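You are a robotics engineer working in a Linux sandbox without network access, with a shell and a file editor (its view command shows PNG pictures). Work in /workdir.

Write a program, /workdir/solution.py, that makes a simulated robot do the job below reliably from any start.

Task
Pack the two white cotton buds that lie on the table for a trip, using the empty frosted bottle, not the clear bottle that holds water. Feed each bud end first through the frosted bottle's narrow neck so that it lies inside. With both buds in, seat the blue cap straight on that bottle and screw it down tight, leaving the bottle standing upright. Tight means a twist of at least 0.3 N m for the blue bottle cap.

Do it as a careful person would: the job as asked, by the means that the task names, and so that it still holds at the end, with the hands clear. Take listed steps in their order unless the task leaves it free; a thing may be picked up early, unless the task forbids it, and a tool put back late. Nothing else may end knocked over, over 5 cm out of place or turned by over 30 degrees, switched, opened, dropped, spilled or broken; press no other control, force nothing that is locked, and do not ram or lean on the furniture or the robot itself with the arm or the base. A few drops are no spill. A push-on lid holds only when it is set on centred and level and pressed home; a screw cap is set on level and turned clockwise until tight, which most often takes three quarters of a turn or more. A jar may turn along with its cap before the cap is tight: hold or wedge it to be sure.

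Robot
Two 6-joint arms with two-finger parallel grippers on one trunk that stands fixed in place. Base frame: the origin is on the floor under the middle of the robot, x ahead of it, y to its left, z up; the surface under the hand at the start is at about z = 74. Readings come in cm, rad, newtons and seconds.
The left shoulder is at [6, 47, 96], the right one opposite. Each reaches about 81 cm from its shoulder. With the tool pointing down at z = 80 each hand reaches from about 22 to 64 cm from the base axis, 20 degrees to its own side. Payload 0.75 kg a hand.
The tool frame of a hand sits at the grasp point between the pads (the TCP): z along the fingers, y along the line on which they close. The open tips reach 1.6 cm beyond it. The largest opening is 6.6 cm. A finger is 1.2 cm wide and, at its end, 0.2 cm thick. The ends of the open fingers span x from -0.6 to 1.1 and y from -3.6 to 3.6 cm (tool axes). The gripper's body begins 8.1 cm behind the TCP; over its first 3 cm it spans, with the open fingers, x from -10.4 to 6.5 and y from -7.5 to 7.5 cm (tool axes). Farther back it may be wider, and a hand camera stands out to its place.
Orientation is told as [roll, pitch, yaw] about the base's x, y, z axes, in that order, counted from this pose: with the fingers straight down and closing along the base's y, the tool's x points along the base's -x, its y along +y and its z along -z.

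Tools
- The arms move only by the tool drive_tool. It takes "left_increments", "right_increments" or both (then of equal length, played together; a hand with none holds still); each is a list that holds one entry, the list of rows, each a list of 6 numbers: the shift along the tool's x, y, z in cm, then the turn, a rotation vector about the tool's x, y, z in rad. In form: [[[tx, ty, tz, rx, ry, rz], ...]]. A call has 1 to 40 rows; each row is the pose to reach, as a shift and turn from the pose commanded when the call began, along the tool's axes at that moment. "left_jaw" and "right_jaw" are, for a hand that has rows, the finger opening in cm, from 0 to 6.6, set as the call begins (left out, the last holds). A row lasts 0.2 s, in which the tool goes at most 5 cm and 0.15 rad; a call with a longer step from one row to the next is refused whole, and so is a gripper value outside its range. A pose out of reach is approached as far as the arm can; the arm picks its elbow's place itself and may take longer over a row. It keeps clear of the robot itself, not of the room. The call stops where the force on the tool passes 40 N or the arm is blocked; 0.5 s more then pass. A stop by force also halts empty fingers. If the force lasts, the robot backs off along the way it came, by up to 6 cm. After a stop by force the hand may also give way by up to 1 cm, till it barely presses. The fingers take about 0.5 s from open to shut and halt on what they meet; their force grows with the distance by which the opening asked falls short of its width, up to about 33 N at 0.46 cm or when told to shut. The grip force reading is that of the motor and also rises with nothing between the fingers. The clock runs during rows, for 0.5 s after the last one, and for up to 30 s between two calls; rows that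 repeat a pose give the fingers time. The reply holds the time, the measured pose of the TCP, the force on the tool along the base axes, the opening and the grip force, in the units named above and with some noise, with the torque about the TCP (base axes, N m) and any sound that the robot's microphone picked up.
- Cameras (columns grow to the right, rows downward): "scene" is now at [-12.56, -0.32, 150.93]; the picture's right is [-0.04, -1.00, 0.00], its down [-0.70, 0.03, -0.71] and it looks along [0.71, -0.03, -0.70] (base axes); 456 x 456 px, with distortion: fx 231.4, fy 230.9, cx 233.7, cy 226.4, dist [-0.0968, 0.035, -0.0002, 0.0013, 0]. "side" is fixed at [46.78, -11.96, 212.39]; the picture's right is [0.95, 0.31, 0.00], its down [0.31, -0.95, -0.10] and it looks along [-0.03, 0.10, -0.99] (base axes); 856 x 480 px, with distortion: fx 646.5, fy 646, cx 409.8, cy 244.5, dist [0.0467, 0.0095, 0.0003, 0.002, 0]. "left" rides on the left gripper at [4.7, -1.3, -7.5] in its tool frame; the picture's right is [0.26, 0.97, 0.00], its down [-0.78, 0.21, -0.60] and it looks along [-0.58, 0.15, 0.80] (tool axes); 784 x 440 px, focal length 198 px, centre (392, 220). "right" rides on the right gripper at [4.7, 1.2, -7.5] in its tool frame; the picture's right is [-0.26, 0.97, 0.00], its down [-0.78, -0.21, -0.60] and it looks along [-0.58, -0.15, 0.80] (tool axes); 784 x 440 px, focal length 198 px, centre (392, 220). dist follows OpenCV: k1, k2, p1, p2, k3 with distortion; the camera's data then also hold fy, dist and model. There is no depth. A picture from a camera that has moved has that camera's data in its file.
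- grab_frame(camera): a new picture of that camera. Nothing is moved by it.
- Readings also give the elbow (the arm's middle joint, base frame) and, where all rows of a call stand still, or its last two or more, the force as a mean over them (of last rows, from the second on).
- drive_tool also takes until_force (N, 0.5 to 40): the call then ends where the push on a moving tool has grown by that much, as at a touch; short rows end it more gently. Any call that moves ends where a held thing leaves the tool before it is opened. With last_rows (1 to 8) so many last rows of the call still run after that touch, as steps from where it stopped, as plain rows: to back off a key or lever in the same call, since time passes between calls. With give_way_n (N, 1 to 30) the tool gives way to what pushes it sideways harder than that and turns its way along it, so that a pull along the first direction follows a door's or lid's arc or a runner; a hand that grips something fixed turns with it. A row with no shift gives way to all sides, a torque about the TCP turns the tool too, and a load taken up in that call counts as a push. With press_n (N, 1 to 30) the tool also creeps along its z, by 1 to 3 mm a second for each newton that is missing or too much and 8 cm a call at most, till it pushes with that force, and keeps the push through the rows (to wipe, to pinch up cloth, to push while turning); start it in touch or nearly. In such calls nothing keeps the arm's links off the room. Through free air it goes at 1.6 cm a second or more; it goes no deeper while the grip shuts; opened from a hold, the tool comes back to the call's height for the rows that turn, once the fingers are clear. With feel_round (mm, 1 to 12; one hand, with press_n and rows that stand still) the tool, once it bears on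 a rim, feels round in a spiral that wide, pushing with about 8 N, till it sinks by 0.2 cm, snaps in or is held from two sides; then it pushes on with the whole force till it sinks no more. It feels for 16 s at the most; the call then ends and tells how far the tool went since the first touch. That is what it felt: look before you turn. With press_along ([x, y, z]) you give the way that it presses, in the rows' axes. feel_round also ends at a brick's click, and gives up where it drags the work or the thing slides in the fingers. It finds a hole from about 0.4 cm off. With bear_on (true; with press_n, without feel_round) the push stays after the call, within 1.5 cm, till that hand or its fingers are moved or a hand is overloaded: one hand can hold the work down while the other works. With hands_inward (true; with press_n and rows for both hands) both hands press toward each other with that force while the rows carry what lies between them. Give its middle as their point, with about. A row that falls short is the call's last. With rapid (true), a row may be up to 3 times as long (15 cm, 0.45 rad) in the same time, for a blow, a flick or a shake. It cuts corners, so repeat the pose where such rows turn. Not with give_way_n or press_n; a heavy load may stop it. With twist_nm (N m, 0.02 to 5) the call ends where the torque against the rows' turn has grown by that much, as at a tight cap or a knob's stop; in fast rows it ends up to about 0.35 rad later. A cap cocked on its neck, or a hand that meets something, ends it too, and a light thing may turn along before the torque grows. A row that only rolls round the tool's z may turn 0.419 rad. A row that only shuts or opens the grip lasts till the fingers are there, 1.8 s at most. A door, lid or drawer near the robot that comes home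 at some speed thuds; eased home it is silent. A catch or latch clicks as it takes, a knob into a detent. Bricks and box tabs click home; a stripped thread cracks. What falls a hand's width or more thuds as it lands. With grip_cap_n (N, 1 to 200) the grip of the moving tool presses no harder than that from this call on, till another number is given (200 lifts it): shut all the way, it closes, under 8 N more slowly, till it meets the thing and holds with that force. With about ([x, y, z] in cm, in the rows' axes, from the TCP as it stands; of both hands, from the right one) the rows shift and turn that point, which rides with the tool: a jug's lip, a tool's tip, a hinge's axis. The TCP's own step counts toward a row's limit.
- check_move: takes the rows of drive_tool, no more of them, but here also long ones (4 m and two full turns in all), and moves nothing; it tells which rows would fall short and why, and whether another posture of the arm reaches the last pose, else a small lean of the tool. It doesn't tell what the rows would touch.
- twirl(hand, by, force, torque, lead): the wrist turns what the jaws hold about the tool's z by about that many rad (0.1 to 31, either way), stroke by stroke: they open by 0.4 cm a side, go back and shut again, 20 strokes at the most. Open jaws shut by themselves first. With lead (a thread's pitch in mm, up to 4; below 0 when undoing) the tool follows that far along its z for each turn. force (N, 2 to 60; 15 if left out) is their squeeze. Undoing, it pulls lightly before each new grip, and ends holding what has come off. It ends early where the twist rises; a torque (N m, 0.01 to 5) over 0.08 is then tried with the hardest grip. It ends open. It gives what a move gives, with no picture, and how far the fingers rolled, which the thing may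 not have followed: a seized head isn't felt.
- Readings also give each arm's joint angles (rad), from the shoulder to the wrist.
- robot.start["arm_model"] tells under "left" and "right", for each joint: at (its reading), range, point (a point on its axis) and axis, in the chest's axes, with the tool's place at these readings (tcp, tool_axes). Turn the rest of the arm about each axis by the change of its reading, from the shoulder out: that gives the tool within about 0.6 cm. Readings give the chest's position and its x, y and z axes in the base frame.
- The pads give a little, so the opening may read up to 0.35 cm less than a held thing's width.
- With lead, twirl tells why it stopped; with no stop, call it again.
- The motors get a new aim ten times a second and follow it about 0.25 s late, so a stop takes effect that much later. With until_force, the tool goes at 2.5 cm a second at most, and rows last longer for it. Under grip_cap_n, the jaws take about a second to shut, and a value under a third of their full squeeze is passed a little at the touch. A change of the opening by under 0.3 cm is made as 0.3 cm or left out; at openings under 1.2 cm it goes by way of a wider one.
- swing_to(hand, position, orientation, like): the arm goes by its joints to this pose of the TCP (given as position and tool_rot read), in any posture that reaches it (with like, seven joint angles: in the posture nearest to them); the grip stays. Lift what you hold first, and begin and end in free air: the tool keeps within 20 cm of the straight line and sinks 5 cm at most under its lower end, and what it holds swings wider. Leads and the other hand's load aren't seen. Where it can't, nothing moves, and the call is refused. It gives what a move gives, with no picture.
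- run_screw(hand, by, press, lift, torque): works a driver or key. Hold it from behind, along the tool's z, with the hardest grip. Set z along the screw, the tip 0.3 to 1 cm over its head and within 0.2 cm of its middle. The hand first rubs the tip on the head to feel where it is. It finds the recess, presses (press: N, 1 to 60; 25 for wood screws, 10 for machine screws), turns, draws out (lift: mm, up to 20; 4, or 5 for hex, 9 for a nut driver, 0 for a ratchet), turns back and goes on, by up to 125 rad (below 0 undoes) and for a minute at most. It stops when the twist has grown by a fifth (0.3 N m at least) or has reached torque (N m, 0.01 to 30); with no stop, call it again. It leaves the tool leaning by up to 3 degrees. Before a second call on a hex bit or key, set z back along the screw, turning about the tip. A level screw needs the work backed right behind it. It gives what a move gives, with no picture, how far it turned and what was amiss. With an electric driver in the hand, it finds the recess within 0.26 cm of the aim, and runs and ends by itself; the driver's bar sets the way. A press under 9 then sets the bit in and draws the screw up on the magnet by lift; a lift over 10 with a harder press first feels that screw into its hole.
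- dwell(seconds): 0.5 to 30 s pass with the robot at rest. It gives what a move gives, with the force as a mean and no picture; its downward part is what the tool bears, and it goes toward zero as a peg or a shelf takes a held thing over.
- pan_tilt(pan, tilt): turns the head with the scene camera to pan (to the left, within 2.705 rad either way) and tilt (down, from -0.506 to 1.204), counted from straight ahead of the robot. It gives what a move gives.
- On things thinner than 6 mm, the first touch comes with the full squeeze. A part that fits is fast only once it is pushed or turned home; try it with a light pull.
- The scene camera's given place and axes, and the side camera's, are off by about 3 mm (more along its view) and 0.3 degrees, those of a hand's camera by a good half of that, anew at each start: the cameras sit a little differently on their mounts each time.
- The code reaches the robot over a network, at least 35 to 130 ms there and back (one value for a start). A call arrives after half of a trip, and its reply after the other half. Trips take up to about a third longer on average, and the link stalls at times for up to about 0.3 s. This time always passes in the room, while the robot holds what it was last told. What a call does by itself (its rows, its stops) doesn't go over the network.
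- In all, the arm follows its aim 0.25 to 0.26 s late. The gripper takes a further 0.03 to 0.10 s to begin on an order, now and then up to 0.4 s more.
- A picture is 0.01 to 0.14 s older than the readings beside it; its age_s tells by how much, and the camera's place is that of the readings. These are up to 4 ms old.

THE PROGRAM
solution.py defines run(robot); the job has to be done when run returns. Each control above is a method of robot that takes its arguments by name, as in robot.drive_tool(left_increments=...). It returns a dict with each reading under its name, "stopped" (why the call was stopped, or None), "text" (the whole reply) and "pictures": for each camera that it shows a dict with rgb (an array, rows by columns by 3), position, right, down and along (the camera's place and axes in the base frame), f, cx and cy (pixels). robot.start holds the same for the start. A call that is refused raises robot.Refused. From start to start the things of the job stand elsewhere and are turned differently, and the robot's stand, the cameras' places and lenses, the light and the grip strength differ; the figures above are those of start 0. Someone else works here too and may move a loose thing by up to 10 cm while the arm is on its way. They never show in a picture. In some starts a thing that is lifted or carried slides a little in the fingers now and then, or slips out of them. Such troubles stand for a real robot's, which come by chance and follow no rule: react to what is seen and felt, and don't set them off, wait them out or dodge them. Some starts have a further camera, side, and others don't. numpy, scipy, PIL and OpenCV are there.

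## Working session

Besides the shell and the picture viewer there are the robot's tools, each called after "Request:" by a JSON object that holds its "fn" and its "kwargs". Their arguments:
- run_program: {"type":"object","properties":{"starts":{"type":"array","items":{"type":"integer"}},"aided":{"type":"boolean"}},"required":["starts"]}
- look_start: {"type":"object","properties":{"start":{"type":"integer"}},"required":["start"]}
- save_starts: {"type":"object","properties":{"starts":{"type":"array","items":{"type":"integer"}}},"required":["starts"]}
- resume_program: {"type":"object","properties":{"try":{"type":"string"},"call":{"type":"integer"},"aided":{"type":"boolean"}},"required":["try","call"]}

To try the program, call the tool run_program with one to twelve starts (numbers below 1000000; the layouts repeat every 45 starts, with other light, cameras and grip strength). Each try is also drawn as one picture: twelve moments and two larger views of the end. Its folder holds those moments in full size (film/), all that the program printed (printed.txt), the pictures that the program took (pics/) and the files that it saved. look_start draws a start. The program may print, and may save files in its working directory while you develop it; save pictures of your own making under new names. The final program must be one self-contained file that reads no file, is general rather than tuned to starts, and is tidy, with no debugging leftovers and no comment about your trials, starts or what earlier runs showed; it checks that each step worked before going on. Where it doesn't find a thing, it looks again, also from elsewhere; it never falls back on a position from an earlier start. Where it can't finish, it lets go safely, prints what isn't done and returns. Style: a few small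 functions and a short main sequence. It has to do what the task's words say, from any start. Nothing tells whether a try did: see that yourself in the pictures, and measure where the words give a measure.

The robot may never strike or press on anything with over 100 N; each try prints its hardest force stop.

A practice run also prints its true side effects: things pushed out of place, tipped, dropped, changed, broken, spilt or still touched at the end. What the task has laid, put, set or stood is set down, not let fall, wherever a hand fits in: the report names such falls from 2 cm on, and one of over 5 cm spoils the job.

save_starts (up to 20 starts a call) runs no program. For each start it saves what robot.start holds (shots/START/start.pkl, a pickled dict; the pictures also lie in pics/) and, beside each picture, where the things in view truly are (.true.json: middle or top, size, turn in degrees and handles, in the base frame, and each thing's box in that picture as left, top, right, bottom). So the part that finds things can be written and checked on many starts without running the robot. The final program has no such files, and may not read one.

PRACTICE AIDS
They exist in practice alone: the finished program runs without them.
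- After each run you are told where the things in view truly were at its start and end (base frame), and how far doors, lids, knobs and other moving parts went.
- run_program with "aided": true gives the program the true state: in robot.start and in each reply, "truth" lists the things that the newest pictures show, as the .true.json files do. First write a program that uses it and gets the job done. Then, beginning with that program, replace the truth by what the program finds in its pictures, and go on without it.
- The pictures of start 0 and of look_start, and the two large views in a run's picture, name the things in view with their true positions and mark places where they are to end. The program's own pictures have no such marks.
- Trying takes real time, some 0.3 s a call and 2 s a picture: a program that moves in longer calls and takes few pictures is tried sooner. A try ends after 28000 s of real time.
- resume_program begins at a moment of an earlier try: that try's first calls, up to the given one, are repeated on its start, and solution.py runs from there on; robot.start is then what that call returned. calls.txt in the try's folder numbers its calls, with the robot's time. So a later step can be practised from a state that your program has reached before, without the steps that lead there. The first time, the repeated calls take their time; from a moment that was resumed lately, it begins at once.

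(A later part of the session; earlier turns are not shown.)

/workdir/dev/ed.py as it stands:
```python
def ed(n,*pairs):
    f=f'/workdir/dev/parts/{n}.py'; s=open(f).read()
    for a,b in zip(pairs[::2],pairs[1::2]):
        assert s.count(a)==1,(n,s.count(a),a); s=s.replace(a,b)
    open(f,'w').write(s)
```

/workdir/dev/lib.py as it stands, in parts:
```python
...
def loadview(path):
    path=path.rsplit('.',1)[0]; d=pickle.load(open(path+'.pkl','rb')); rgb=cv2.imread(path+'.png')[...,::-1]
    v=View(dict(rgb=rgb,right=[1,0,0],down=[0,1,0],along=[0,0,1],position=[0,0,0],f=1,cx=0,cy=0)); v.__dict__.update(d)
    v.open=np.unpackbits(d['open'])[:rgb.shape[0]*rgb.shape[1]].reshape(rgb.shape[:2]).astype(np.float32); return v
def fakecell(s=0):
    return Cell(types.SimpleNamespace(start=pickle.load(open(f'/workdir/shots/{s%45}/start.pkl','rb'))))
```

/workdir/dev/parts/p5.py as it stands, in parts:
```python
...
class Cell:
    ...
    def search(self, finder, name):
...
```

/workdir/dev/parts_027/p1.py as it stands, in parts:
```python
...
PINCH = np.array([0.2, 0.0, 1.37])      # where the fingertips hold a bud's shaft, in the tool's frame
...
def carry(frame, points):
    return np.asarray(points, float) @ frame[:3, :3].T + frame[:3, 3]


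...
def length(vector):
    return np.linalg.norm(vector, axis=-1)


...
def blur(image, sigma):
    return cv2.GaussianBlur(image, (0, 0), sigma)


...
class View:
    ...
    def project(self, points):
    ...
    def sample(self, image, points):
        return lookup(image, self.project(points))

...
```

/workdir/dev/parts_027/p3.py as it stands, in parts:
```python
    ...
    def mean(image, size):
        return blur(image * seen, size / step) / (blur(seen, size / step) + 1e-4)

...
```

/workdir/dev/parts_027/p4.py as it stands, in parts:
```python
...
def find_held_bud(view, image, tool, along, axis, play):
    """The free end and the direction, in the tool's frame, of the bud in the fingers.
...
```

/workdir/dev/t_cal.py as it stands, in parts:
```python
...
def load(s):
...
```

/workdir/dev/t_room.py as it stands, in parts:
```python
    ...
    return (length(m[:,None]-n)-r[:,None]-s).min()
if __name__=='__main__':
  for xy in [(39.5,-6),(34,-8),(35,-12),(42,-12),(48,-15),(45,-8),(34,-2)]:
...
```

View /tmp/b.png

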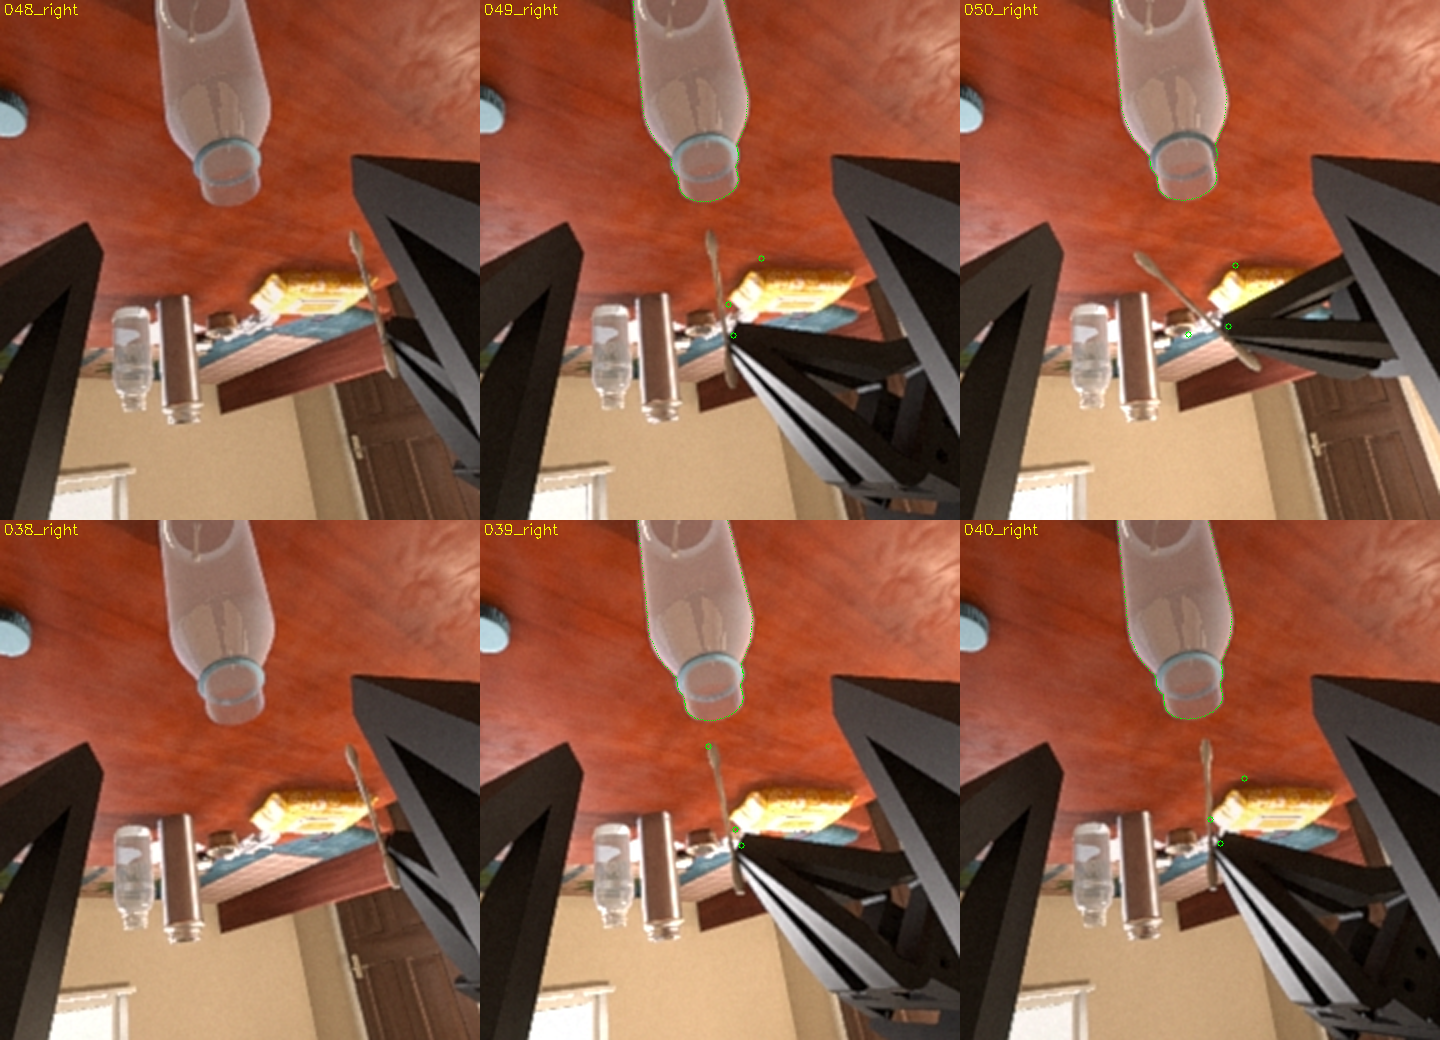

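View /tmp/a.png

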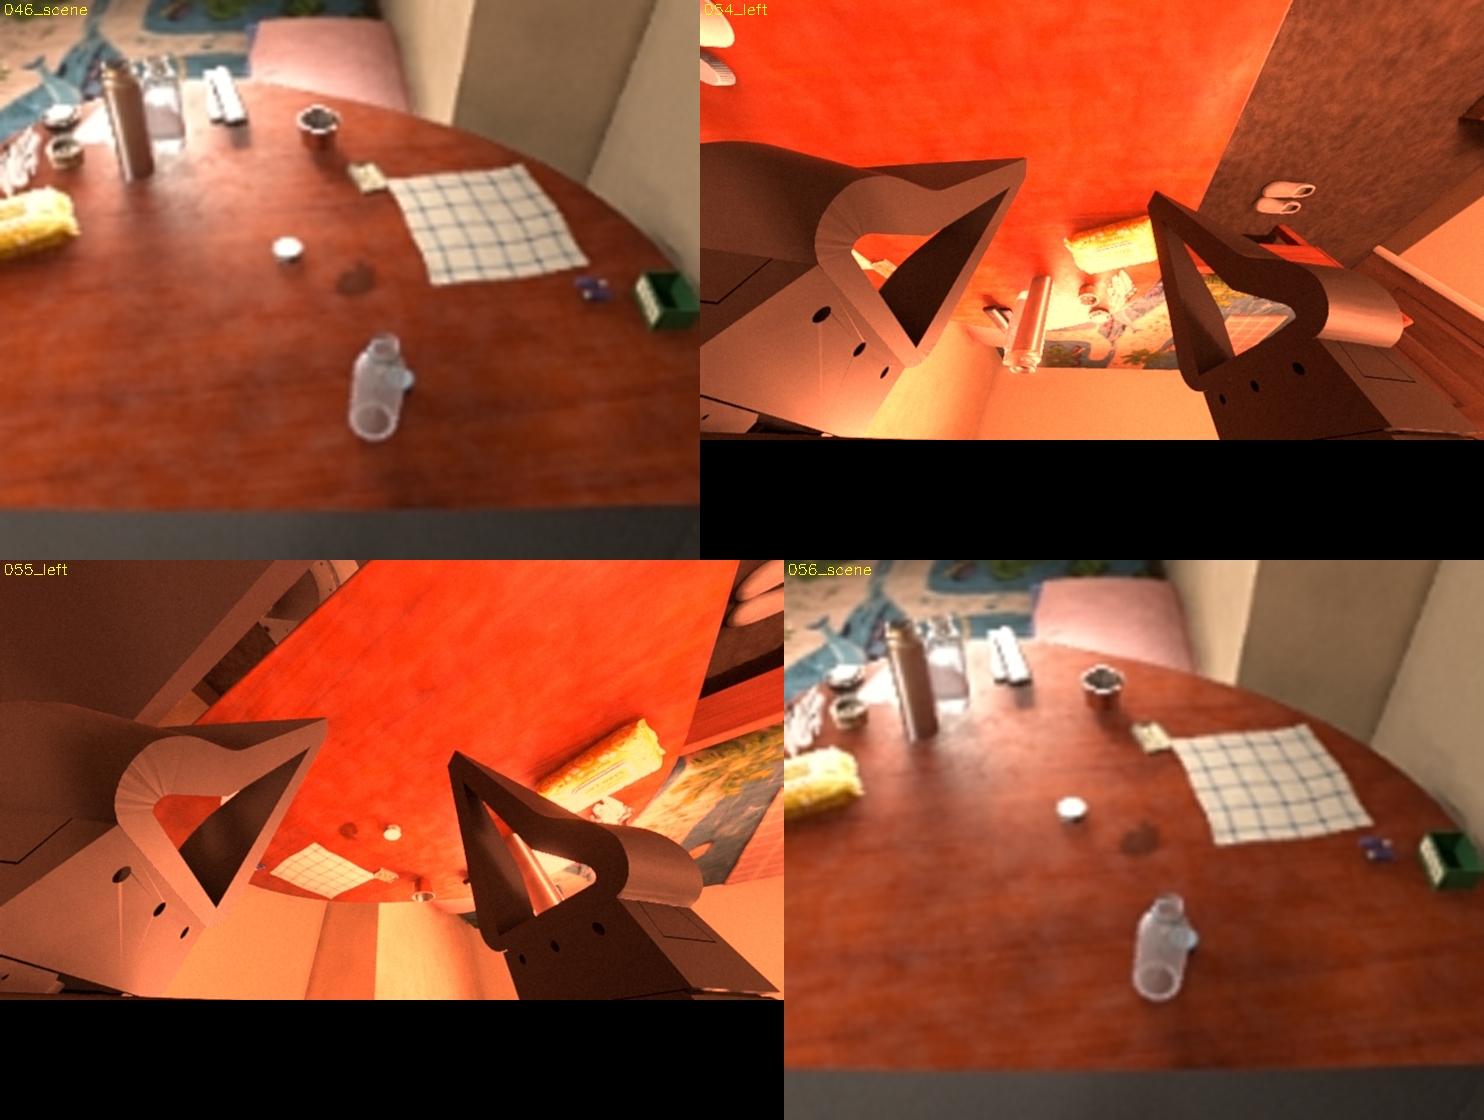

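```bash
cd /workdir/dev && for s in 181 385; do echo == $s; ./lg 028_start$s 'TROUBLE|room|held\?|miss' 130 | head -32; done; echo == 118; ./lg 028_start118 'TROUBLE|^ *[0-9.]+ #[0-9]+ ring|view .*right' 150 | tail -12; echo == 405;  ./lg 028_start405 | grep -B7 -A6 TROUBLE | cut -c1-170
```

```text
== 181
 134.7 #87 held? 1.001 [-0.01] [-0.01] 5.2 [ 4.62 -0.04 4.39] [ 0.83 -0. 0.56]
 134.7 #87 room 33.496 0.6
 158.6 #98 held? 0.433 [0.7] [0.22] 2.35 [4.54 0. 0.64] [ 0.98 0. -0.18]
 158.6 #98 miss [-2.01 3.2 20.26] [-0.38 0.6 -0.7 ]
 158.6 #98 room 6.338 -0.186
 164.2 #102 held? 0.529 [0.61] [0.74] 2.95 [ 1.87 0. -1.45] [ 0.73 0. -0.68]
 164.2 #102 miss [-1.82 2.98 20.47] [-0.33 0.51 -0.8 ]
 164.2 #102 room 6.127 -0.751
 170.3 #107 held? 0.221 [0.38] [0.72] 4.7 [ 1.38 0. -3.14] [ 0.44 0. -0.9 ]
 170.3 #107 miss [-0.48 0.9 20.36] [-0.46 0.72 -0.52]
 170.3 #107 room 7.061 -1.116
 176.0 #112 held? 1.013 [0.7] [0.97] 2.65 [-2.28 0. -4.25] [-0.32 0. -0.95]
 176.0 #112 miss [-0.55 0.71 22.65] [-0.52 0.82 0.22]
 176.0 #112 TROUBLE the bud could not be brought over the neck 
 234.4 #139 TROUBLE the fingers did not shut on the bud 
 285.9 #169 held? 1.005 [0.02] [-0.08] 4.9 [ 5.5 -0.01 2.44] [0.98 0. 0.2 ]
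 285.9 #169 room 37.592 0.2
 311.3 #181 held? 0.563 [0.02] [-0.1] 4.5 [ 3.43 -0. 2.15] [0.96 0. 0.29]
 311.3 #181 miss [ 0.13 -0.27 18.8 ] [ 0.05 -0.08 -1. ]
 367.8 #212 held? 0.76 [-0.01] [0.03] 5.45 [4.76 0.03 4.49] [0.83 0.01 0.56]
 367.8 #212 room 33.659 0.6
 389.1 #222 held? 0.376 [0.08] [-0.45] 4.7 [ 4.8 -0. 4.88] [0.83 0. 0.56]
 389.1 #222 miss [ 0.2 -0.27 18.57] [-0. 0.01 -1. ]
== 385
 135.4 #85 held? 1.151 [-0.01] [0.12] 5.45 [6.05 0.07 1.37] [1. 0.01 0. ]
 135.4 #85 room 42.416 0.0
 156.6 #96 held? 0.468 [-0.02] [-0.12] 3.95 [5.95 0. 1.5 ] [ 1. -0. -0.02]
 156.6 #96 miss [ 0.01 -0.24 18.89] [-0.01 0.01 -1. ]
 228.7 #141 held? 0.98 [0.02] [-0.03] 4.95 [4.49 0.02 4.31] [0.83 0. 0.56]
 228.7 #141 room 38.528 0.6
 251.6 #151 held? 0.273 [-0.11] [0.05] 4.15 [ 1.59 -0. 2.97] [0.66 0. 0.75]
 251.6 #151 miss [ 0.78 -1.03 18.89] [ 0.13 -0.2 -0.97]
 251.6 #151 room 2.089 0.845
 256.1 #155 held? 0.535 [0.28] [-0.33] 5.5 [4.2 0. 4.47] [0.83 0. 0.56]
 256.1 #155 miss [-0.47 0.94 19.01] [-0.12 0.22 -0.97]
 256.1 #155 room 4.821 0.597
 259.4 #158 held? 0.303 [-0.2] [0.39] 4.95 [1.4 0. 2.77] [0.66 0. 0.75]
 259.4 #158 miss [ 0.6 -0.82 19.02] [ 0.12 -0.21 -0.97]
 259.4 #158 room 2.068 0.846
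 262.6 #161 held? 0.432 [0.31] [-0.37] 5.95 [4.16 0. 4.59] [0.79 0. 0.62]
 262.6 #161 miss [-0.5 0.83 18.82] [-0.09 0.15 -0.98]
 262.6 #161 TROUBLE the bud could not be brought over the neck 
 334.1 #201 held? 0.968 [-0.03] [0.03] 5.0 [ 4.54 -0.07 4.34] [ 0.83 -0.02 0.56]
 334.1 #201 room 38.564 0.6
 356.9 #211 held? 0.186 [-0.02] [-0.18] 5.4 [ 0.99 -0. 2.41] [ 0.63 -0. 0.78]
 356.9 #211 miss [ 0.88 -1.36 19.07] [ 0.15 -0.25 -0.96]
 356.9 #211 room 1.904 0.888
 371.9 #220 held? 0.244 [0.25] [-0.24] 3.05 [4.22 0. 4.59] [0.81 0. 0.59]
 371.9 #220 miss [-0.55 1.15 18.93] [-0.14 0.22 -0.96]
 371.9 #220 room 6.951 0.63
 375.1 #223 held? 0.5 [0.07] [-0.41] 5.75 [3.68 0. 4.28] [0.79 0. 0.61]
 375.1 #223 miss [-0.03 -0.01 18.75] [ 0.01 -0.02 -1. ]
== 118
 333.7 #197 view 050_right cap [35.0, -30.4, 74.8] y180.0 bud [37.2, -11.1, 77.1] t58 bud [37.2, -12.2, 77.8] t102 bottle [37.2, -11.1, 82.1] y-139.0
 341.1 #203 view 051_right cap [35.0, -30.4, 74.8] y180.0 bud [37.2, -11.1, 77.1] t58 bud [37.2, -12.2, 77.8] t102 bottle [37.2, -11.1, 82.1] y-139.0
 398.5 #232 view 055_right cap [32.4, -9.1, 95.3] y-41.0 bud [37.2, -11.3, 77.2] t59 bud [37.2, -12.3, 77.8] t102 bottle [37.2, -11.2, 82.2] y-139.0
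 398.5 #232 ring [ 36.76 -11.77 74. ] 0 [ 37.05 -11.4 74. ] 1.0
 405.8 #236 view 056_right cap [37.1, -12.1, 91.1] t1 y-41.0 bud [37.3, -11.3, 77.2] t59 bud [37.3, -12.3, 77.8] t102 bottle [37.3, -11.3, 82.1] y-139
 413.9 #242 view 057_right cap [37.1, -11.3, 91.7] y-41.0 bud [37.3, -11.3, 77.2] t59 bud [37.3, -12.4, 77.8] t102 bottle [37.2, -11.3, 82.2] y-139.0
 413.9 #242 ring under [ 0. -0.03 0. ] 0.394
 423.9 #250 view 058_right cap [37.2, -11.4, 91.7] y-41.0 bud [37.3, -11.3, 77.2] t59 bud [37.3, -12.4, 77.8] t102 bottle [37.3, -11.3, 82.2] y-139.0
 423.9 #250 ring under [0.04 0.01 0. ] 0.383
 444.0 #257 view 059_right cap [37.1, -10.7, 90.1] t1 y-17.0 bud [37.5, -10.9, 77.2] t56 bud [37.6, -11.8, 77.9] t97 bottle [37.2, -10.7, 82.1] t1 y-1
 469.3 #271 view 060_right cap [37.1, -10.8, 90.0] t4 y71.0 bud [37.3, -10.3, 77.4] t55 bud [37.3, -11.2, 77.9] t99 bottle [37.1, -10.3, 82.3] t4 y-13
 497.3 #285 view 061_right cap [37.1, -9.7, 89.9] y71.0 bud [37.4, -10.0, 77.2] t54 bud [37.3, -10.9, 77.9] t96 bottle [37.1, -9.7, 82.1] y-131.0
== 405
 211.2 #129 on table [ 0.06 -0.05 -0. ] [-3.8, 5.2, 6.3]
 212.7 #130 line left [48.77 -1.24 74.89] err [ 0.09 -0.05 0.33] 0.006 q [0.7 1.04 1.02 0.7 0.71 1.97]
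 212.7 #130 on table [ 0.09 -0.05 -0.02] [-4.5, 4.7, 9.4]
 217.8 #133 line left [48.77 -1.24 74.92] err [ 0.22 -0.06 0.29] 0.011 q [0.7 1.04 1.02 0.7 0.7 1.97]
 217.8 #133 on table [ 0.22 -0.06 -0.04] [11.1, -7.8, 7.6]
 221.1 #135 pinched [ 0.39 -0.14 0.18] 0.42 6.9
 223.6 #136 >> drive_tool stopped in row 8 (left hand): the held thing left the tool
 223.6 #136 TROUBLE the left arm fell short: stopped in row 8 (left hand): the held thing left the tool 
 223.6 #136 STEP let_go
 230.2 #139 line left [ 46.76 1.11 103. ] err [ 0.02 0.11 -0.27] 0.003 q [0.7 0.63 0.84 0.48 1.23 2.34]
 232.7 #140 STEP pack_bud
 232.7 #141 view 035_scene bud [48.9, -3.2] t60 bud [40.3, -7.5, 77.8] t66 bottle [39.8, -6.7, 82.1] y-56.0
 232.7 #141 bottle? [39.2 -6.8 74. ] [39.47 -6.81 74. ] 0.993 0.655
 232.7 #142 view 036_scene bud [48.9, -3.2] t60 bud [40.3, -7.5, 77.8] t66 bottle [39.8, -6.7, 82.1] y-56.0
```

```bash
cd /workdir/dev && ls *.py; cat t_margin.py | head -20; grep -l 'pkl' t_*.py | head -20; sed -n 1,25p $(grep -l 'packbits\|unpackbits' t_*.py *.py | head -1)
```

```text
align.py
an1.py
an10.py
an11.py
an2.py
an3.py
an4.py
an5.py
an6.py
an7.py
an8.py
an9.py
base0.py
budtrack.py
build.py
bundle.py
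capsheet.py
ed.py
exp1.py
exp2.py
exp3.py
exp4.py
final_026.py
final_027.py
geo.py
kin.py
lib.py
moves.py
sheet.py
t_audit.py
t_bal.py
t_body.py
t_budstat.py
t_cal.py
t_capcol.py
t_capshape.py
t_cast.py
t_col.py
t_dry.py
t_end.py
t_fin.py
t_fk.py
t_force.py
t_hc.py
t_hc2.py
t_in.py
t_lay.py
t_loss.py
t_map.py
t_margin.py
t_near.py
t_on.py
t_plan.py
t_ring.py
t_ring2.py
t_room.py
t_scene.py
t_seat.py
t_share.py
t_tab.py
import glob,re,sys,numpy as np,collections
np.set_printoptions(suppress=True,precision=2,linewidth=200)
D=collections.defaultdict(list)
for r in sorted(sum((glob.glob('/workdir/runs/'+g) for g in sys.argv[1:]),[])):
    n=r[14:]; cam=''
    for l in open(r+'/log.txt'):
        w=l.split()[2:]; tail=l.split(']')[-1].split()
        if not w: continue
        try:
            if w[0]=='view': cam=w[1]
            a=lambda k,v:D[k].append((float(v),n+'/'+cam))
            if w[0]=='agreement': a('agree4th',min(np.sort(x)[-4] for x in np.array(l.split('[')[1].split(']')[0].split(),float)[1:].reshape(2,-1)))
            if w[0]=='held?': a('held score',w[1]); a('held size',l.split(']')[2].split()[0])
            if w[0]=='ring' and w[1]!='under': a('ring share',tail[0])
            if w[0]=='ring' and w[1]=='under': a('under share',tail[0])
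            if w[:2]==['held','cap']: a('held cap share',tail[0])
            if w[:2]==['cap','on?']:
                if float(w[2])>.19: a('on blue',w[2]); a('on -height',-float(w[3])); a('on share',w[4])
                else: a('bare -blue',-float(w[2]))
            if w[0]=='check': a('check',w[1]); a('check ratio',float(w[1])/float(w[2]))
t_audit.py
t_bal.py
t_body.py
t_cal.py
t_capcol.py
t_cast.py
t_col.py
t_fk.py
t_force.py
t_loss.py
t_on.py
t_room.py
t_scene.py
import pickle,sys,time,types,glob,json
exec(''.join(open(f'/workdir/dev/parts/p{i}.py').read() for i in (1,2,3,4,5,6)))
np.set_printoptions(suppress=True,linewidth=220,precision=2)
VERBOSE=[False]
def note(*a):
    if VERBOSE[0]: print(*[round(float(x),3) if isinstance(x,(float,np.floating)) else x for x in a])
def mark(*a): pass
def keep(*a): pass
def picture(*a): pass
def loadview(path):
    path=path.rsplit('.',1)[0]; d=pickle.load(open(path+'.pkl','rb')); rgb=cv2.imread(path+'.png')[...,::-1]
    v=View(dict(rgb=rgb,right=[1,0,0],down=[0,1,0],along=[0,0,1],position=[0,0,0],f=1,cx=0,cy=0)); v.__dict__.update(d)
    v.open=np.unpackbits(d['open'])[:rgb.shape[0]*rgb.shape[1]].reshape(rgb.shape[:2]).astype(np.float32); return v
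def fakecell(s=0):
    return Cell(types.SimpleNamespace(start=pickle.load(open(f'/workdir/shots/{s%45}/start.pkl','rb'))))
```

```bash
cd /workdir/dev && grep -n -A32 '^def thin_changes' parts/p4.py | cut -c1-170 && cat > t_heldset.py <<'E'
"""Collect the watcher's pictures of held buds from the logs."""
from lib import *
import re
cell=fakecell(); cases=[]
for run in sorted(glob.glob('/workdir/runs/02[0-58]_*')):
    try: log=pickle.load(open(run+'/log.pkl','rb'))
    except Exception: continue
    txt=open(run+'/log.txt').read()
    for arm in cell.arms:
        m=re.search(r'error %s \[(.*?)\] \[(.*?)\]'%arm.name,txt)
        arm.error=np.r_[np.radians(np.array(m[1].split(),float)),np.array(m[2].split(),float)]
    L=txt.split('\n'); last={}; used=set(); before=None
    for i,l in enumerate(L):
        w=l.split()
        if len(w)<4: continue
        if w[2]=='hover': holder=w[3]; nominal=None; before=None
        if w[2]=='view':
            if before_pending if False else False: pass
            prev=last.get(w[3][4:]); last[w[3][4:]]=(w[3],l); newest=w[3]
        if w[2]=='held?':
            way=np.array(re.findall(r'\[(.*?)\]',l)[-1].split(),float)
            if newest[4:]==holder: nominal=way*[1,0,1]; nominal/=length(nominal); seen=set(); continue
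            if prev[0] not in used: before=prev[0]
            used.add(newest)
            arm=cell.left if holder=='left' else cell.right
            cell.link.readings=log[int(w[1][1:])-1][2]
            buds=[(np.array(a.split(','),float),float(t or 0)) for a,t in re.findall(r'bud \[(.*?)\](?: t(\d+))?',last[newest[4:]][1])]
            buds=[b for b in buds if b[0][2]>91]
            cases.append(dict(run=run,view=newest,before=before,tool=arm.pose,along=nominal,truth=buds[0] if buds else None,line=l))
pickle.dump(cases,open('/tmp/held.pkl','wb')); print(len(cases),sum(c['truth'] is None for c in cases))
E
python t_heldset.py
```

```text
200:def thin_changes(view, before):
201-    """How strongly each pixel shows something thin that was not in the picture before."""
202-    change = (128 + (view.rgb.astype(int) - before.rgb) // 2).astype(np.uint8)
203-    return blur(length(change.astype(np.float32) - cv2.medianBlur(change, 15)), 0.7) / 30
204-
205-
206-def find_held_bud(view, image, tool, along, axis, play):
207-    """The free end and the direction, in the tool's frame, of the bud in the fingers.
208-
209-    The bud is sought up to play rad from along, turned about the given axis of the tool."""
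210-    across = np.cross(np.eye(3)[axis], along)
211-    across /= length(across)
212-    angle, offset = (a.reshape(-1, 1) for a in np.meshgrid(np.arange(-play, play, 0.015), np.arange(-2, 2, 0.03) * play))
213-    ways, sides = np.cos(angle) * along + np.sin(angle) * across, np.cos(angle) * across - np.sin(angle) * along
214-    lines = (PINCH + offset * across)[:, None] + np.linspace(1.4, 4.0, 20)[:, None] * ways[:, None]
215-    on, left, right = (view.sample(image, carry(tool, lines + w * sides[:, None])) for w in (0, -0.45, 0.45))
216-    scores = np.percentile(on - np.maximum(left, right), 25, axis=1)
217-    best = scores.argmax()
218-    middle, way, size = trace_rod(view, image, carry(tool, lines[best, 13]),
219-                                  tool[:3, :3] @ ways[best], tool[:3, :3] @ sides[best], 4.6)
220-    note("held?", scores[best], angle[best], offset[best], size, carry(np.linalg.inv(tool), middle + way * size / 2), way @ tool[:3, :3])  # DBG
221-    mark(view, "held", [middle + way * size / 2, middle - way * size / 2, carry(tool, PINCH)])  # DBG
222-    if scores[best] < 0.12 or size < 2.0:
223-        raise Trouble("the bud is not seen in the fingers")
224-    return carry(np.linalg.inv(tool), middle + way * size / 2), way @ tool[:3, :3]
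225-
226-
227-def find_held_cap(view, depth):
228-    """The middle of the held cap's lower edge, which lies depth beyond the TCP, in the tool's frame.
229-
230-    A cap that does not show clearly is taken to lie on the fingers' axis."""
231-    usual = view.tool @ pose([0, 0, depth], DOWN)
232-    frame, share = max((fit_outline(view, view.tint, CAP, usual @ pose([x, 0, 0]), [0, 1], 0.04, (0.4, 0.2, 0.1))Traceback (most recent call last):
  File "/workdir/dev/t_heldset.py", line 29, in <module>
    cases.append(dict(run=run,view=newest,before=before,tool=arm.pose,along=nominal,truth=buds[0] if buds else None,line=l))
                                                             ^^^^^^^^
  File "<string>", line 258, in pose
  File "<string>", line 230, in reading
KeyError: 'left_tool_rot'
```

```bash
cd /workdir/dev && sed -i 's/cell.link.readings=log\[int(w\[1\]\[1:\])-1\]\[2\]/cell.link.readings=log[int(w[1][1:])-2][2]/; /before_pending/d' t_heldset.py && python t_heldset.py && cat > t_held.py <<'E'
from lib import *
cases=[c for c in pickle.load(open('/tmp/held.pkl','rb')) if c['truth'] is not None]
def thin(view,before,k=0,clip=99,sig=0.7):
    ref=before.rgb
    if k: ker=np.ones((k,k),np.uint8); b=np.ascontiguousarray(before.rgb); ref=np.clip(view.rgb,cv2.erode(b,ker),cv2.dilate(b,ker))
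    change=(128+(view.rgb.astype(int)-ref)//2).astype(np.uint8)
    return blur(np.minimum(length(change.astype(np.float32)-cv2.medianBlur(change,15))/30,clip),sig)
def registered(view,before):
    g=[cv2.GaussianBlur(v.grain,(0,0),1)[60:330,260:520] for v in (view,before)]
    (dx,dy),_=cv2.phaseCorrelate(g[1].copy(),g[0].copy())
    b=copy.copy(before); b.rgb=cv2.warpAffine(np.ascontiguousarray(before.rgb),np.float32([[1,0,dx],[0,1,dy]]),before.rgb.shape[1::-1],borderMode=cv2.BORDER_REPLICATE)
    return b
V={'old':lambda v,b:thin(v,b),'k3':lambda v,b:thin(v,b,3),'k5':lambda v,b:thin(v,b,5),'k3clip':lambda v,b:thin(v,b,3,0.8),'k5clip':lambda v,b:thin(v,b,5,0.8),'k7clip':lambda v,b:thin(v,b,7,0.8)}
def judge(c,res):
    if res is None: return 9,9
    end,way=res; way=c['tool'][:3,:3]@way
    mid=carry(c['tool'],end)-3.7*way; d=mid-c['truth'][0]; d-=way*(d@way)
    return length(d),abs(np.arccos(np.clip(-way[2],-1,1))-np.radians(abs(c['truth'][1]-90)))
if __name__=='__main__':
    import lib
    R={k:[] for k in V}; last=[None]
    def note(*a):
        if a[0]=='held?': last[0]=a[1]
    lib.note=note
    for c in cases:
        v,b=(loadview(f"{c['run']}/v/{c[k]}.png") for k in ('view','before'))
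        for k,f in V.items():
            try: res=find_held_bud(v,f(v,b),c['tool'],c['along'],1,0.7)
            except Trouble: res=None
            R[k].append((*judge(c,res),last[0]))
    for k,r in R.items():
        r=np.array(r); bad=(r[:,0]>0.8)|(r[:,1]>0.15)
        print(k,'bad',bad.sum(),'of',len(r),'pos',np.percentile(r[~bad,0],[50,90,99]),'ang',np.percentile(r[~bad,1],[50,90,99]),'score',np.percentile(r[~bad,2],[0,2,10,50]))
        print('    ',[(cases[i]['run'][14:].replace('start',''),cases[i]['view'][:3],*np.round(r[i],2).tolist()) for i in np.flatnonzero(bad)][:14])
E
timeout 570 python t_held.py
```

```text
181 0
old bad 18 of 181 pos [0.35 0.6  0.73] ang [0.01 0.05 0.13] score [0.22 0.29 0.37 0.66]
     [('021_31', '031', 0.82, 0.0, 0.66), ('021_31', '040', 0.84, 0.01, 0.48), ('022_10', '035', 0.82, 0.0, 0.38), ('022_147', '020', 0.84, 0.01, 0.48), ('022_147', '021', 0.82, 0.01, 0.52), ('022_147', '030', 0.84, 0.03, 0.57), ('028_181', '026', 1.2, 0.79, 0.44), ('028_205', '040', 0.79, 0.71, 0.49), ('028_205', '041', 0.52, 0.15, 0.55), ('028_205', '042', 0.75, 0.64, 0.72), ('028_205', '049', 0.73, 0.74, 0.44), ('028_205', '084', 1.13, 0.76, 0.53), ('028_205', '087', 0.68, 0.18, 0.2), ('028_205', '099', 0.73, 0.68, 0.55)]
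k3 bad 8 of 181 pos [0.36 0.59 0.71] ang [0.01 0.05 0.14] score [0.13 0.2  0.3  0.62]
     [('021_31', '031', 0.82, 0.0, 0.78), ('021_31', '040', 0.8, 0.02, 0.44), ('022_10', '026', 0.83, 0.01, 0.42), ('022_10', '035', 0.82, 0.0, 0.33), ('022_147', '021', 0.82, 0.0, 0.64), ('022_147', '030', 0.85, 0.0, 0.48), ('028_118', '020', 9.0, 9.0, 0.02), ('028_205', '041', 0.52, 0.16, 0.49)]
k5 bad 14 of 181 pos [0.37 0.59 0.74] ang [0.01 0.05 0.13] score [0.13 0.16 0.27 0.56]
     [('021_31', '031', 0.82, 0.0, 0.76), ('022_10', '026', 0.87, 0.03, 0.39), ('022_10', '035', 0.84, 0.01, 0.28), ('022_147', '021', 0.81, 0.0, 0.61), ('022_147', '030', 0.85, 0.0, 0.44), ('024_203', '035', 9.0, 9.0, 0.08), ('024_208', '029', 9.0, 9.0, 0.04), ('028_118', '020', 9.0, 9.0, 0.01), ('028_181', '027', 9.0, 9.0, 0.03), ('028_181', '028', 9.0, 9.0, 0.11), ('028_181', '029', 9.0, 9.0, 0.0), ('028_205', '041', 0.53, 0.16, 0.44), ('028_385', '056', 9.0, 9.0, 0.18), ('028_388', '020', 9.0, 9.0, 0.02)]
k3clip bad 7 of 181 pos [0.36 0.58 0.73] ang [0.01 0.04 0.13] score [0.13 0.19 0.27 0.54]
     [('021_31', '031', 0.82, 0.0, 0.63), ('021_31', '040', 0.82, 0.02, 0.39), ('022_10', '026', 0.81, 0.02, 0.42), ('022_10', '035', 0.82, 0.0, 0.33), ('022_147', '021', 0.82, 0.0, 0.63), ('022_147', '030', 0.85, 0.0, 0.48), ('028_118', '020', 9.0, 9.0, 0.02)]
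k5clip bad 15 of 181 pos [0.36 0.58 0.75] ang [0.01 0.04 0.13] score [0.13 0.16 0.26 0.52]
     [('021_31', '031', 0.83, 0.01, 0.61), ('021_31', '040', 0.84, 0.0, 0.3), ('022_10', '026', 0.81, 0.02, 0.39), ('022_10', '035', 0.82, 0.0, 0.28), ('022_147', '021', 0.81, 0.0, 0.61), ('022_147', '030', 0.86, 0.0, 0.44), ('024_203', '035', 9.0, 9.0, 0.08), ('024_208', '020', 9.0, 9.0, 0.12), ('024_208', '029', 9.0, 9.0, 0.04), ('028_118', '020', 9.0, 9.0, 0.01), ('028_181', '027', 9.0, 9.0, 0.03), ('028_181', '028', 9.0, 9.0, 0.1), ('028_181', '029', 9.0, 9.0, 0.0), ('028_385', '056', 9.0, 9.0, 0.15)]
k7clip bad 25 of 181 pos [0.35 0.58 0.73] ang [0.01 0.03 0.12] score [0.12 0.15 0.27 0.51]
     [('021_31', '031', 0.83, 0.01, 0.57), ('021_31', '040', 0.83, 0.01, 0.17), ('021_37', '026', 9.0, 9.0, 0.12), ('022_10', '026', 0.83, 0.01, 0.35), ('022_10', '035', 0.84, 0.01, 0.23), ('022_147', '021', 0.81, 0.0, 0.54), ('022_147', '030', 0.86, 0.01, 0.4), ('023_180', '040', 0.81, 0.05, 0.31), ('023_187', '026', 9.0, 9.0, 0.05), ('024_203', '035', 9.0, 9.0, 0.02), ('024_206', '035', 9.0, 9.0, 0.11), ('024_208', '020', 9.0, 9.0, 0.04), ('024_208', '029', 9.0, 9.0, 0.01), ('025_217', '026', 9.0, 9.0, 0.09)]
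```

```bash
cd /workdir/dev && cat > t_held2.py <<'E'
from t_held import *
pick=[('028_start118','020'),('028_start205','049'),('028_start181','026'),('028_start385','056')]
rows=[]
for run,tag in pick:
    c=next(c for c in cases if c['run'].endswith(run) and c['view'][:3]==tag)
    v,b=(loadview(f"{c['run']}/v/{c[k]}.png") for k in ('view','before'))
    p=v.project(carry(c['tool'],PINCH+2*c['along'])).astype(int); sl=np.s_[p[1]-50:p[1]+40,p[0]-50:p[0]+50]
    ims=[b.rgb[sl],v.rgb[sl]]+[np.dstack([(x[sl]*200).clip(0,255)]*3).astype(np.uint8) for x in (thin(v,b),thin(v,b,3,0.8),thin(v,registered(v,b),0,0.8))]
    rows.append(np.hstack([cv2.resize(np.ascontiguousarray(i),None,fx=3,fy=3,interpolation=cv2.INTER_CUBIC) for i in ims]))
    print(run,c['line'],c['before'],c['view'])
cv2.imwrite('/tmp/a.png',np.vstack(rows)[...,::-1])
E
python t_held2.py
```

```text
028_start118  112.9 #74 held? 0.559 [-0.02] [0.05] 3.15 [ 6.13 -0.    1.38] [ 1. -0. -0.] 019_left 020_left
028_start205  370.5 #215 held? 0.45 [0.7] [-1.08] 3.0 [ 4.34 -0.    1.76] [ 0.99  0.   -0.14] 048_right 049_right
028_start181  158.6 #98 held? 0.433 [0.7] [0.22] 2.35 [4.54 0.   0.64] [ 0.98  0.   -0.18] 025_right 026_right
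028_start385  375.1 #223 held? 0.5 [0.07] [-0.41] 5.75 [3.68 0.   4.28] [0.79 0.   0.61] 054_right 056_right
```

View /tmp/a.png

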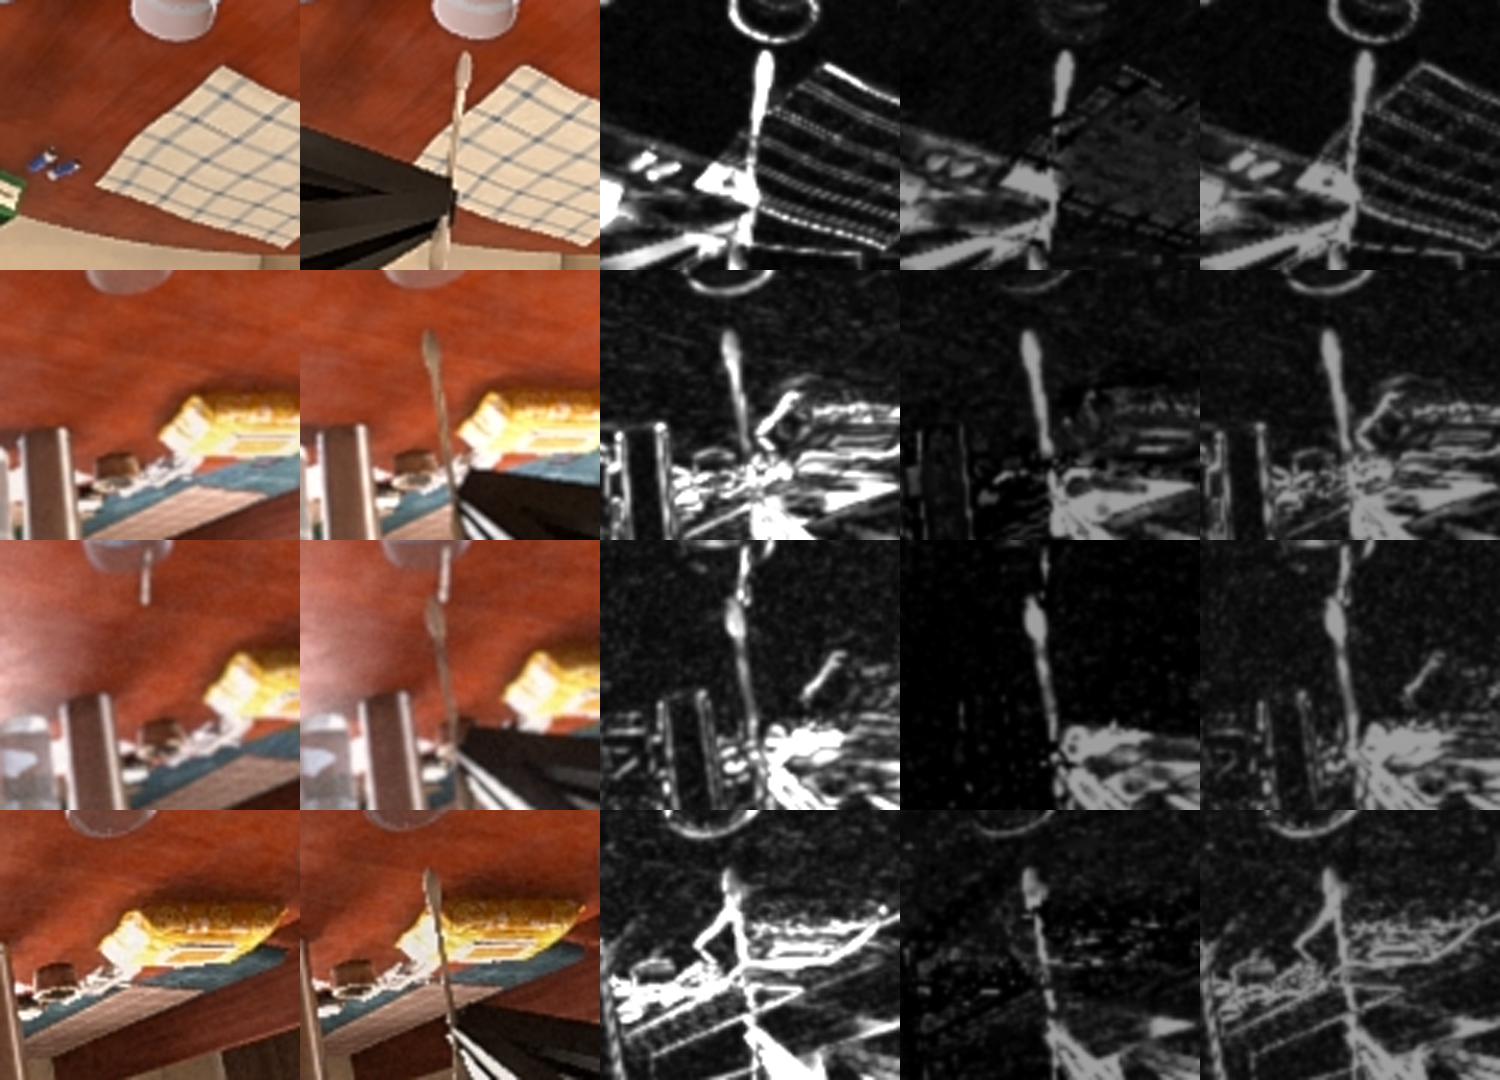

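```bash
cd /workdir/dev && cat > t_held3.py <<'E'
from t_held import *
def lines_of(view,image,tool,along,far):
    across=np.cross([0,1,0],along); across/=length(across); play=.7
    angle,offset=(a.reshape(-1,1) for a in np.meshgrid(np.arange(-play,play,0.015),np.arange(-2,2,0.03)*play))
    ways,sides=np.cos(angle)*along+np.sin(angle)*across,np.cos(angle)*across-np.sin(angle)*along
    lines=(PINCH+offset*across)[:,None]+np.linspace(1.4,far,20)[:,None]*ways[:,None]
    on,left,right=(view.sample(image,carry(tool,lines+w*sides[:,None])) for w in (0,-.45,.45))
    return on-np.maximum(left,right),angle[:,0],offset[:,0]
R={}
for c in cases:
    v,b=(loadview(f"{c['run']}/v/{c[k]}.png") for k in ('view','before'))
    ims={'old':thin(v,b),'k3c':thin(v,b,3,0.8),'mix':0.7*thin(v,b,3,0.8)+0.3*thin(v,b,0,0.8)}
    D={(k,far):lines_of(v,im,c['tool'],c['along'],far) for k,im in ims.items() for far in (4.0,4.8)}
    d,angle,offset=D['mix',4.8]; i=d.mean(1).argmax(); a0,o0=angle[i],offset[i]
    tilt=np.radians(abs(c['truth'][1]-90)); w=c['tool'][:3,:3]@(np.cos(a0)*c['along']+np.sin(a0)*np.cross([0,1,0],c['along']))
    if abs(np.arccos(np.clip(-w[2],-1,1))-tilt)>0.17: print('ref off',c['run'][14:],c['view'],a0,o0,tilt)
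    true=(abs(angle-a0)<0.12)&(abs(offset-o0+3*(angle-a0))<0.3); false=(abs(angle-a0)>0.3)|(abs(offset-o0+3*(angle-a0))>0.6)
    for key,(d,_,_) in D.items():
        for name,s in (('p25',np.percentile(d,25,axis=1)),('p50',np.median(d,1)),('mean',d.mean(1))):
            R.setdefault(key+(name,),[]).append((s[true].max(),s[false].max()))
for k,r in R.items():
    r=np.array(r); print(k,'true min',np.sort(r[:,0])[:4],'false max',np.sort(r[:,1])[-3:],'margin',np.sort(r[:,0]-r[:,1])[:6])
E
timeout 575 python t_held3.py
```

```text
('old', 4.0, 'p25') true min [0.19 0.2  0.22 0.25] false max [0.53 0.55 0.72] margin [-0.33 -0.19 -0.17 -0.15 -0.11 -0.1 ]
('old', 4.0, 'p50') true min [0.22 0.33 0.33 0.34] false max [1.47 1.81 2.11] margin [-1.25 -1.07 -0.75 -0.63 -0.49 -0.48]
('old', 4.0, 'mean') true min [0.23 0.35 0.35 0.35] false max [1.14 1.33 1.61] margin [-0.91 -0.6  -0.44 -0.43 -0.3  -0.3 ]
('old', 4.8, 'p25') true min [0.17 0.17 0.2  0.29] false max [0.21 0.26 0.28] margin [0.12 0.17 0.18 0.2  0.2  0.23]
('old', 4.8, 'p50') true min [0.24 0.35 0.36 0.37] false max [0.91 1.24 1.56] margin [-0.57 -0.41 -0.31 -0.21 -0.08 -0.05]
('old', 4.8, 'mean') true min [0.29 0.4  0.4  0.41] false max [0.92 0.95 1.04] margin [-0.53 -0.2  -0.07 -0.07 -0.07 -0.03]
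('k3c', 4.0, 'p25') true min [0.02 0.13 0.14 0.16] false max [0.05 0.1  0.14] margin [0.01 0.13 0.13 0.14 0.15 0.2 ]
('k3c', 4.0, 'p50') true min [0.1  0.22 0.23 0.25] false max [0.31 0.32 0.36] margin [0.02 0.11 0.14 0.14 0.17 0.17]
('k3c', 4.0, 'mean') true min [0.22 0.23 0.23 0.24] false max [0.21 0.24 0.28] margin [0.1  0.14 0.15 0.15 0.16 0.17]
('k3c', 4.8, 'p25') true min [0.02 0.16 0.17 0.2 ] false max [0.03 0.04 0.05] margin [0.03 0.17 0.18 0.2  0.2  0.22]
('k3c', 4.8, 'p50') true min [0.27 0.27 0.27 0.29] false max [0.13 0.17 0.2 ] margin [0.19 0.21 0.24 0.24 0.24 0.27]
('k3c', 4.8, 'mean') true min [0.27 0.28 0.29 0.31] false max [0.18 0.2  0.2 ] margin [0.14 0.18 0.22 0.25 0.25 0.26]
('mix', 4.0, 'p25') true min [0.14 0.16 0.17 0.19] false max [0.11 0.12 0.12] margin [0.13 0.14 0.16 0.17 0.17 0.2 ]
('mix', 4.0, 'p50') true min [0.2  0.24 0.25 0.28] false max [0.28 0.33 0.34] margin [0.1  0.12 0.12 0.15 0.17 0.18]
('mix', 4.0, 'mean') true min [0.22 0.26 0.27 0.29] false max [0.21 0.23 0.26] margin [0.14 0.17 0.19 0.19 0.2  0.2 ]
('mix', 4.8, 'p25') true min [0.17 0.19 0.19 0.21] false max [0.03 0.03 0.04] margin [0.17 0.19 0.19 0.21 0.22 0.22]
('mix', 4.8, 'p50') true min [0.28 0.3  0.31 0.32] false max [0.15 0.16 0.2 ] margin [0.24 0.25 0.26 0.27 0.27 0.28]
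('mix', 4.8, 'mean') true min [0.28 0.29 0.31 0.33] false max [0.16 0.18 0.18] margin [0.23 0.23 0.24 0.27 0.28 0.28]
```

```bash
cd /workdir/dev && cat > /tmp/e.py <<'E'
from ed import ed
ed('p4',
'''    """How strongly each pixel shows something thin that was not in the picture before."""
    change = (128 + (view.rgb.astype(int) - before.rgb) // 2).astype(np.uint8)
    return blur(length(change.astype(np.float32) - cv2.medianBlur(change, 15)), 0.7) / 30
''',
'''    """How strongly each pixel shows something thin that was not in the picture before.

    The camera creeps a little, so a colour that was only a pixel away counts less."""
    def thin(old):
        change = (128 + (view.rgb.astype(int) - old) // 2).astype(np.uint8)
        return np.minimum(length(change.astype(np.float32) - cv2.medianBlur(change, 15)) / 30, 0.8)

    low, high = ndimage.minimum_filter(before.rgb, (3, 3, 1)), ndimage.maximum_filter(before.rgb, (3, 3, 1))
    return blur(0.7 * thin(np.clip(view.rgb, low, high)) + 0.3 * thin(before.rgb), 0.7)
''',
'np.linspace(1.4, 4.0, 20)', 'np.linspace(1.4, 4.8, 20)',
'np.maximum(left, right), 25, axis=1)', 'np.maximum(left, right), 33, axis=1)',
'lines[best, 13]', 'lines[best, 10]')
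E
PYTHONPATH=.:$PYTHONPATH python /tmp/e.py && sed -i "s/^V=.*/V={'new':thin_changes}/" t_held.py && timeout 280 python t_held.py; grep -n -A14 'colours = self.rgb' parts/p1.py
```

```text
new bad 6 of 181 pos [0.36 0.58 0.73] ang [0.01 0.04 0.13] score [0.18 0.25 0.34 0.56]
     [('021_31', '031', 0.82, 0.0, 0.61), ('021_31', '040', 0.85, 0.0, 0.39), ('022_10', '026', 0.83, 0.01, 0.5), ('022_10', '035', 0.83, 0.0, 0.38), ('022_147', '021', 0.82, 0.0, 0.63), ('022_147', '030', 0.85, 0.0, 0.58)]
119:        colours = self.rgb.astype(np.float32)
120-        wood = wooden(colours)
121-        typical = np.median(colours[wood], 0) + 1 if wood.any() else WOOD
122-        colours *= np.maximum(1, WOOD / WOOD[0] * typical[0] / typical)     # takes out a red cast
123-        (red, green, blue), level = np.moveaxis(colours, -1, 0), typical[0]
124-        self.wood = wooden(colours).astype(np.float32)
125-        self.grain = np.log(green + 0.3 * red + 10)
126-        self.white = (0.35 * green + 0.65 * blue - 0.28 * red) / level
127-        self.pale = (green + blue + 6) / (2 * red + 20)
128-        self.blue = (0.5 * (green + blue) - red) / (0.5 * (green + blue) + 30)
129-        self.tint = (0.5 * (green + blue) - red) / level
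130-        self.open = np.ones_like(red)
131-
132-    @property
133-    def eye(self):
```

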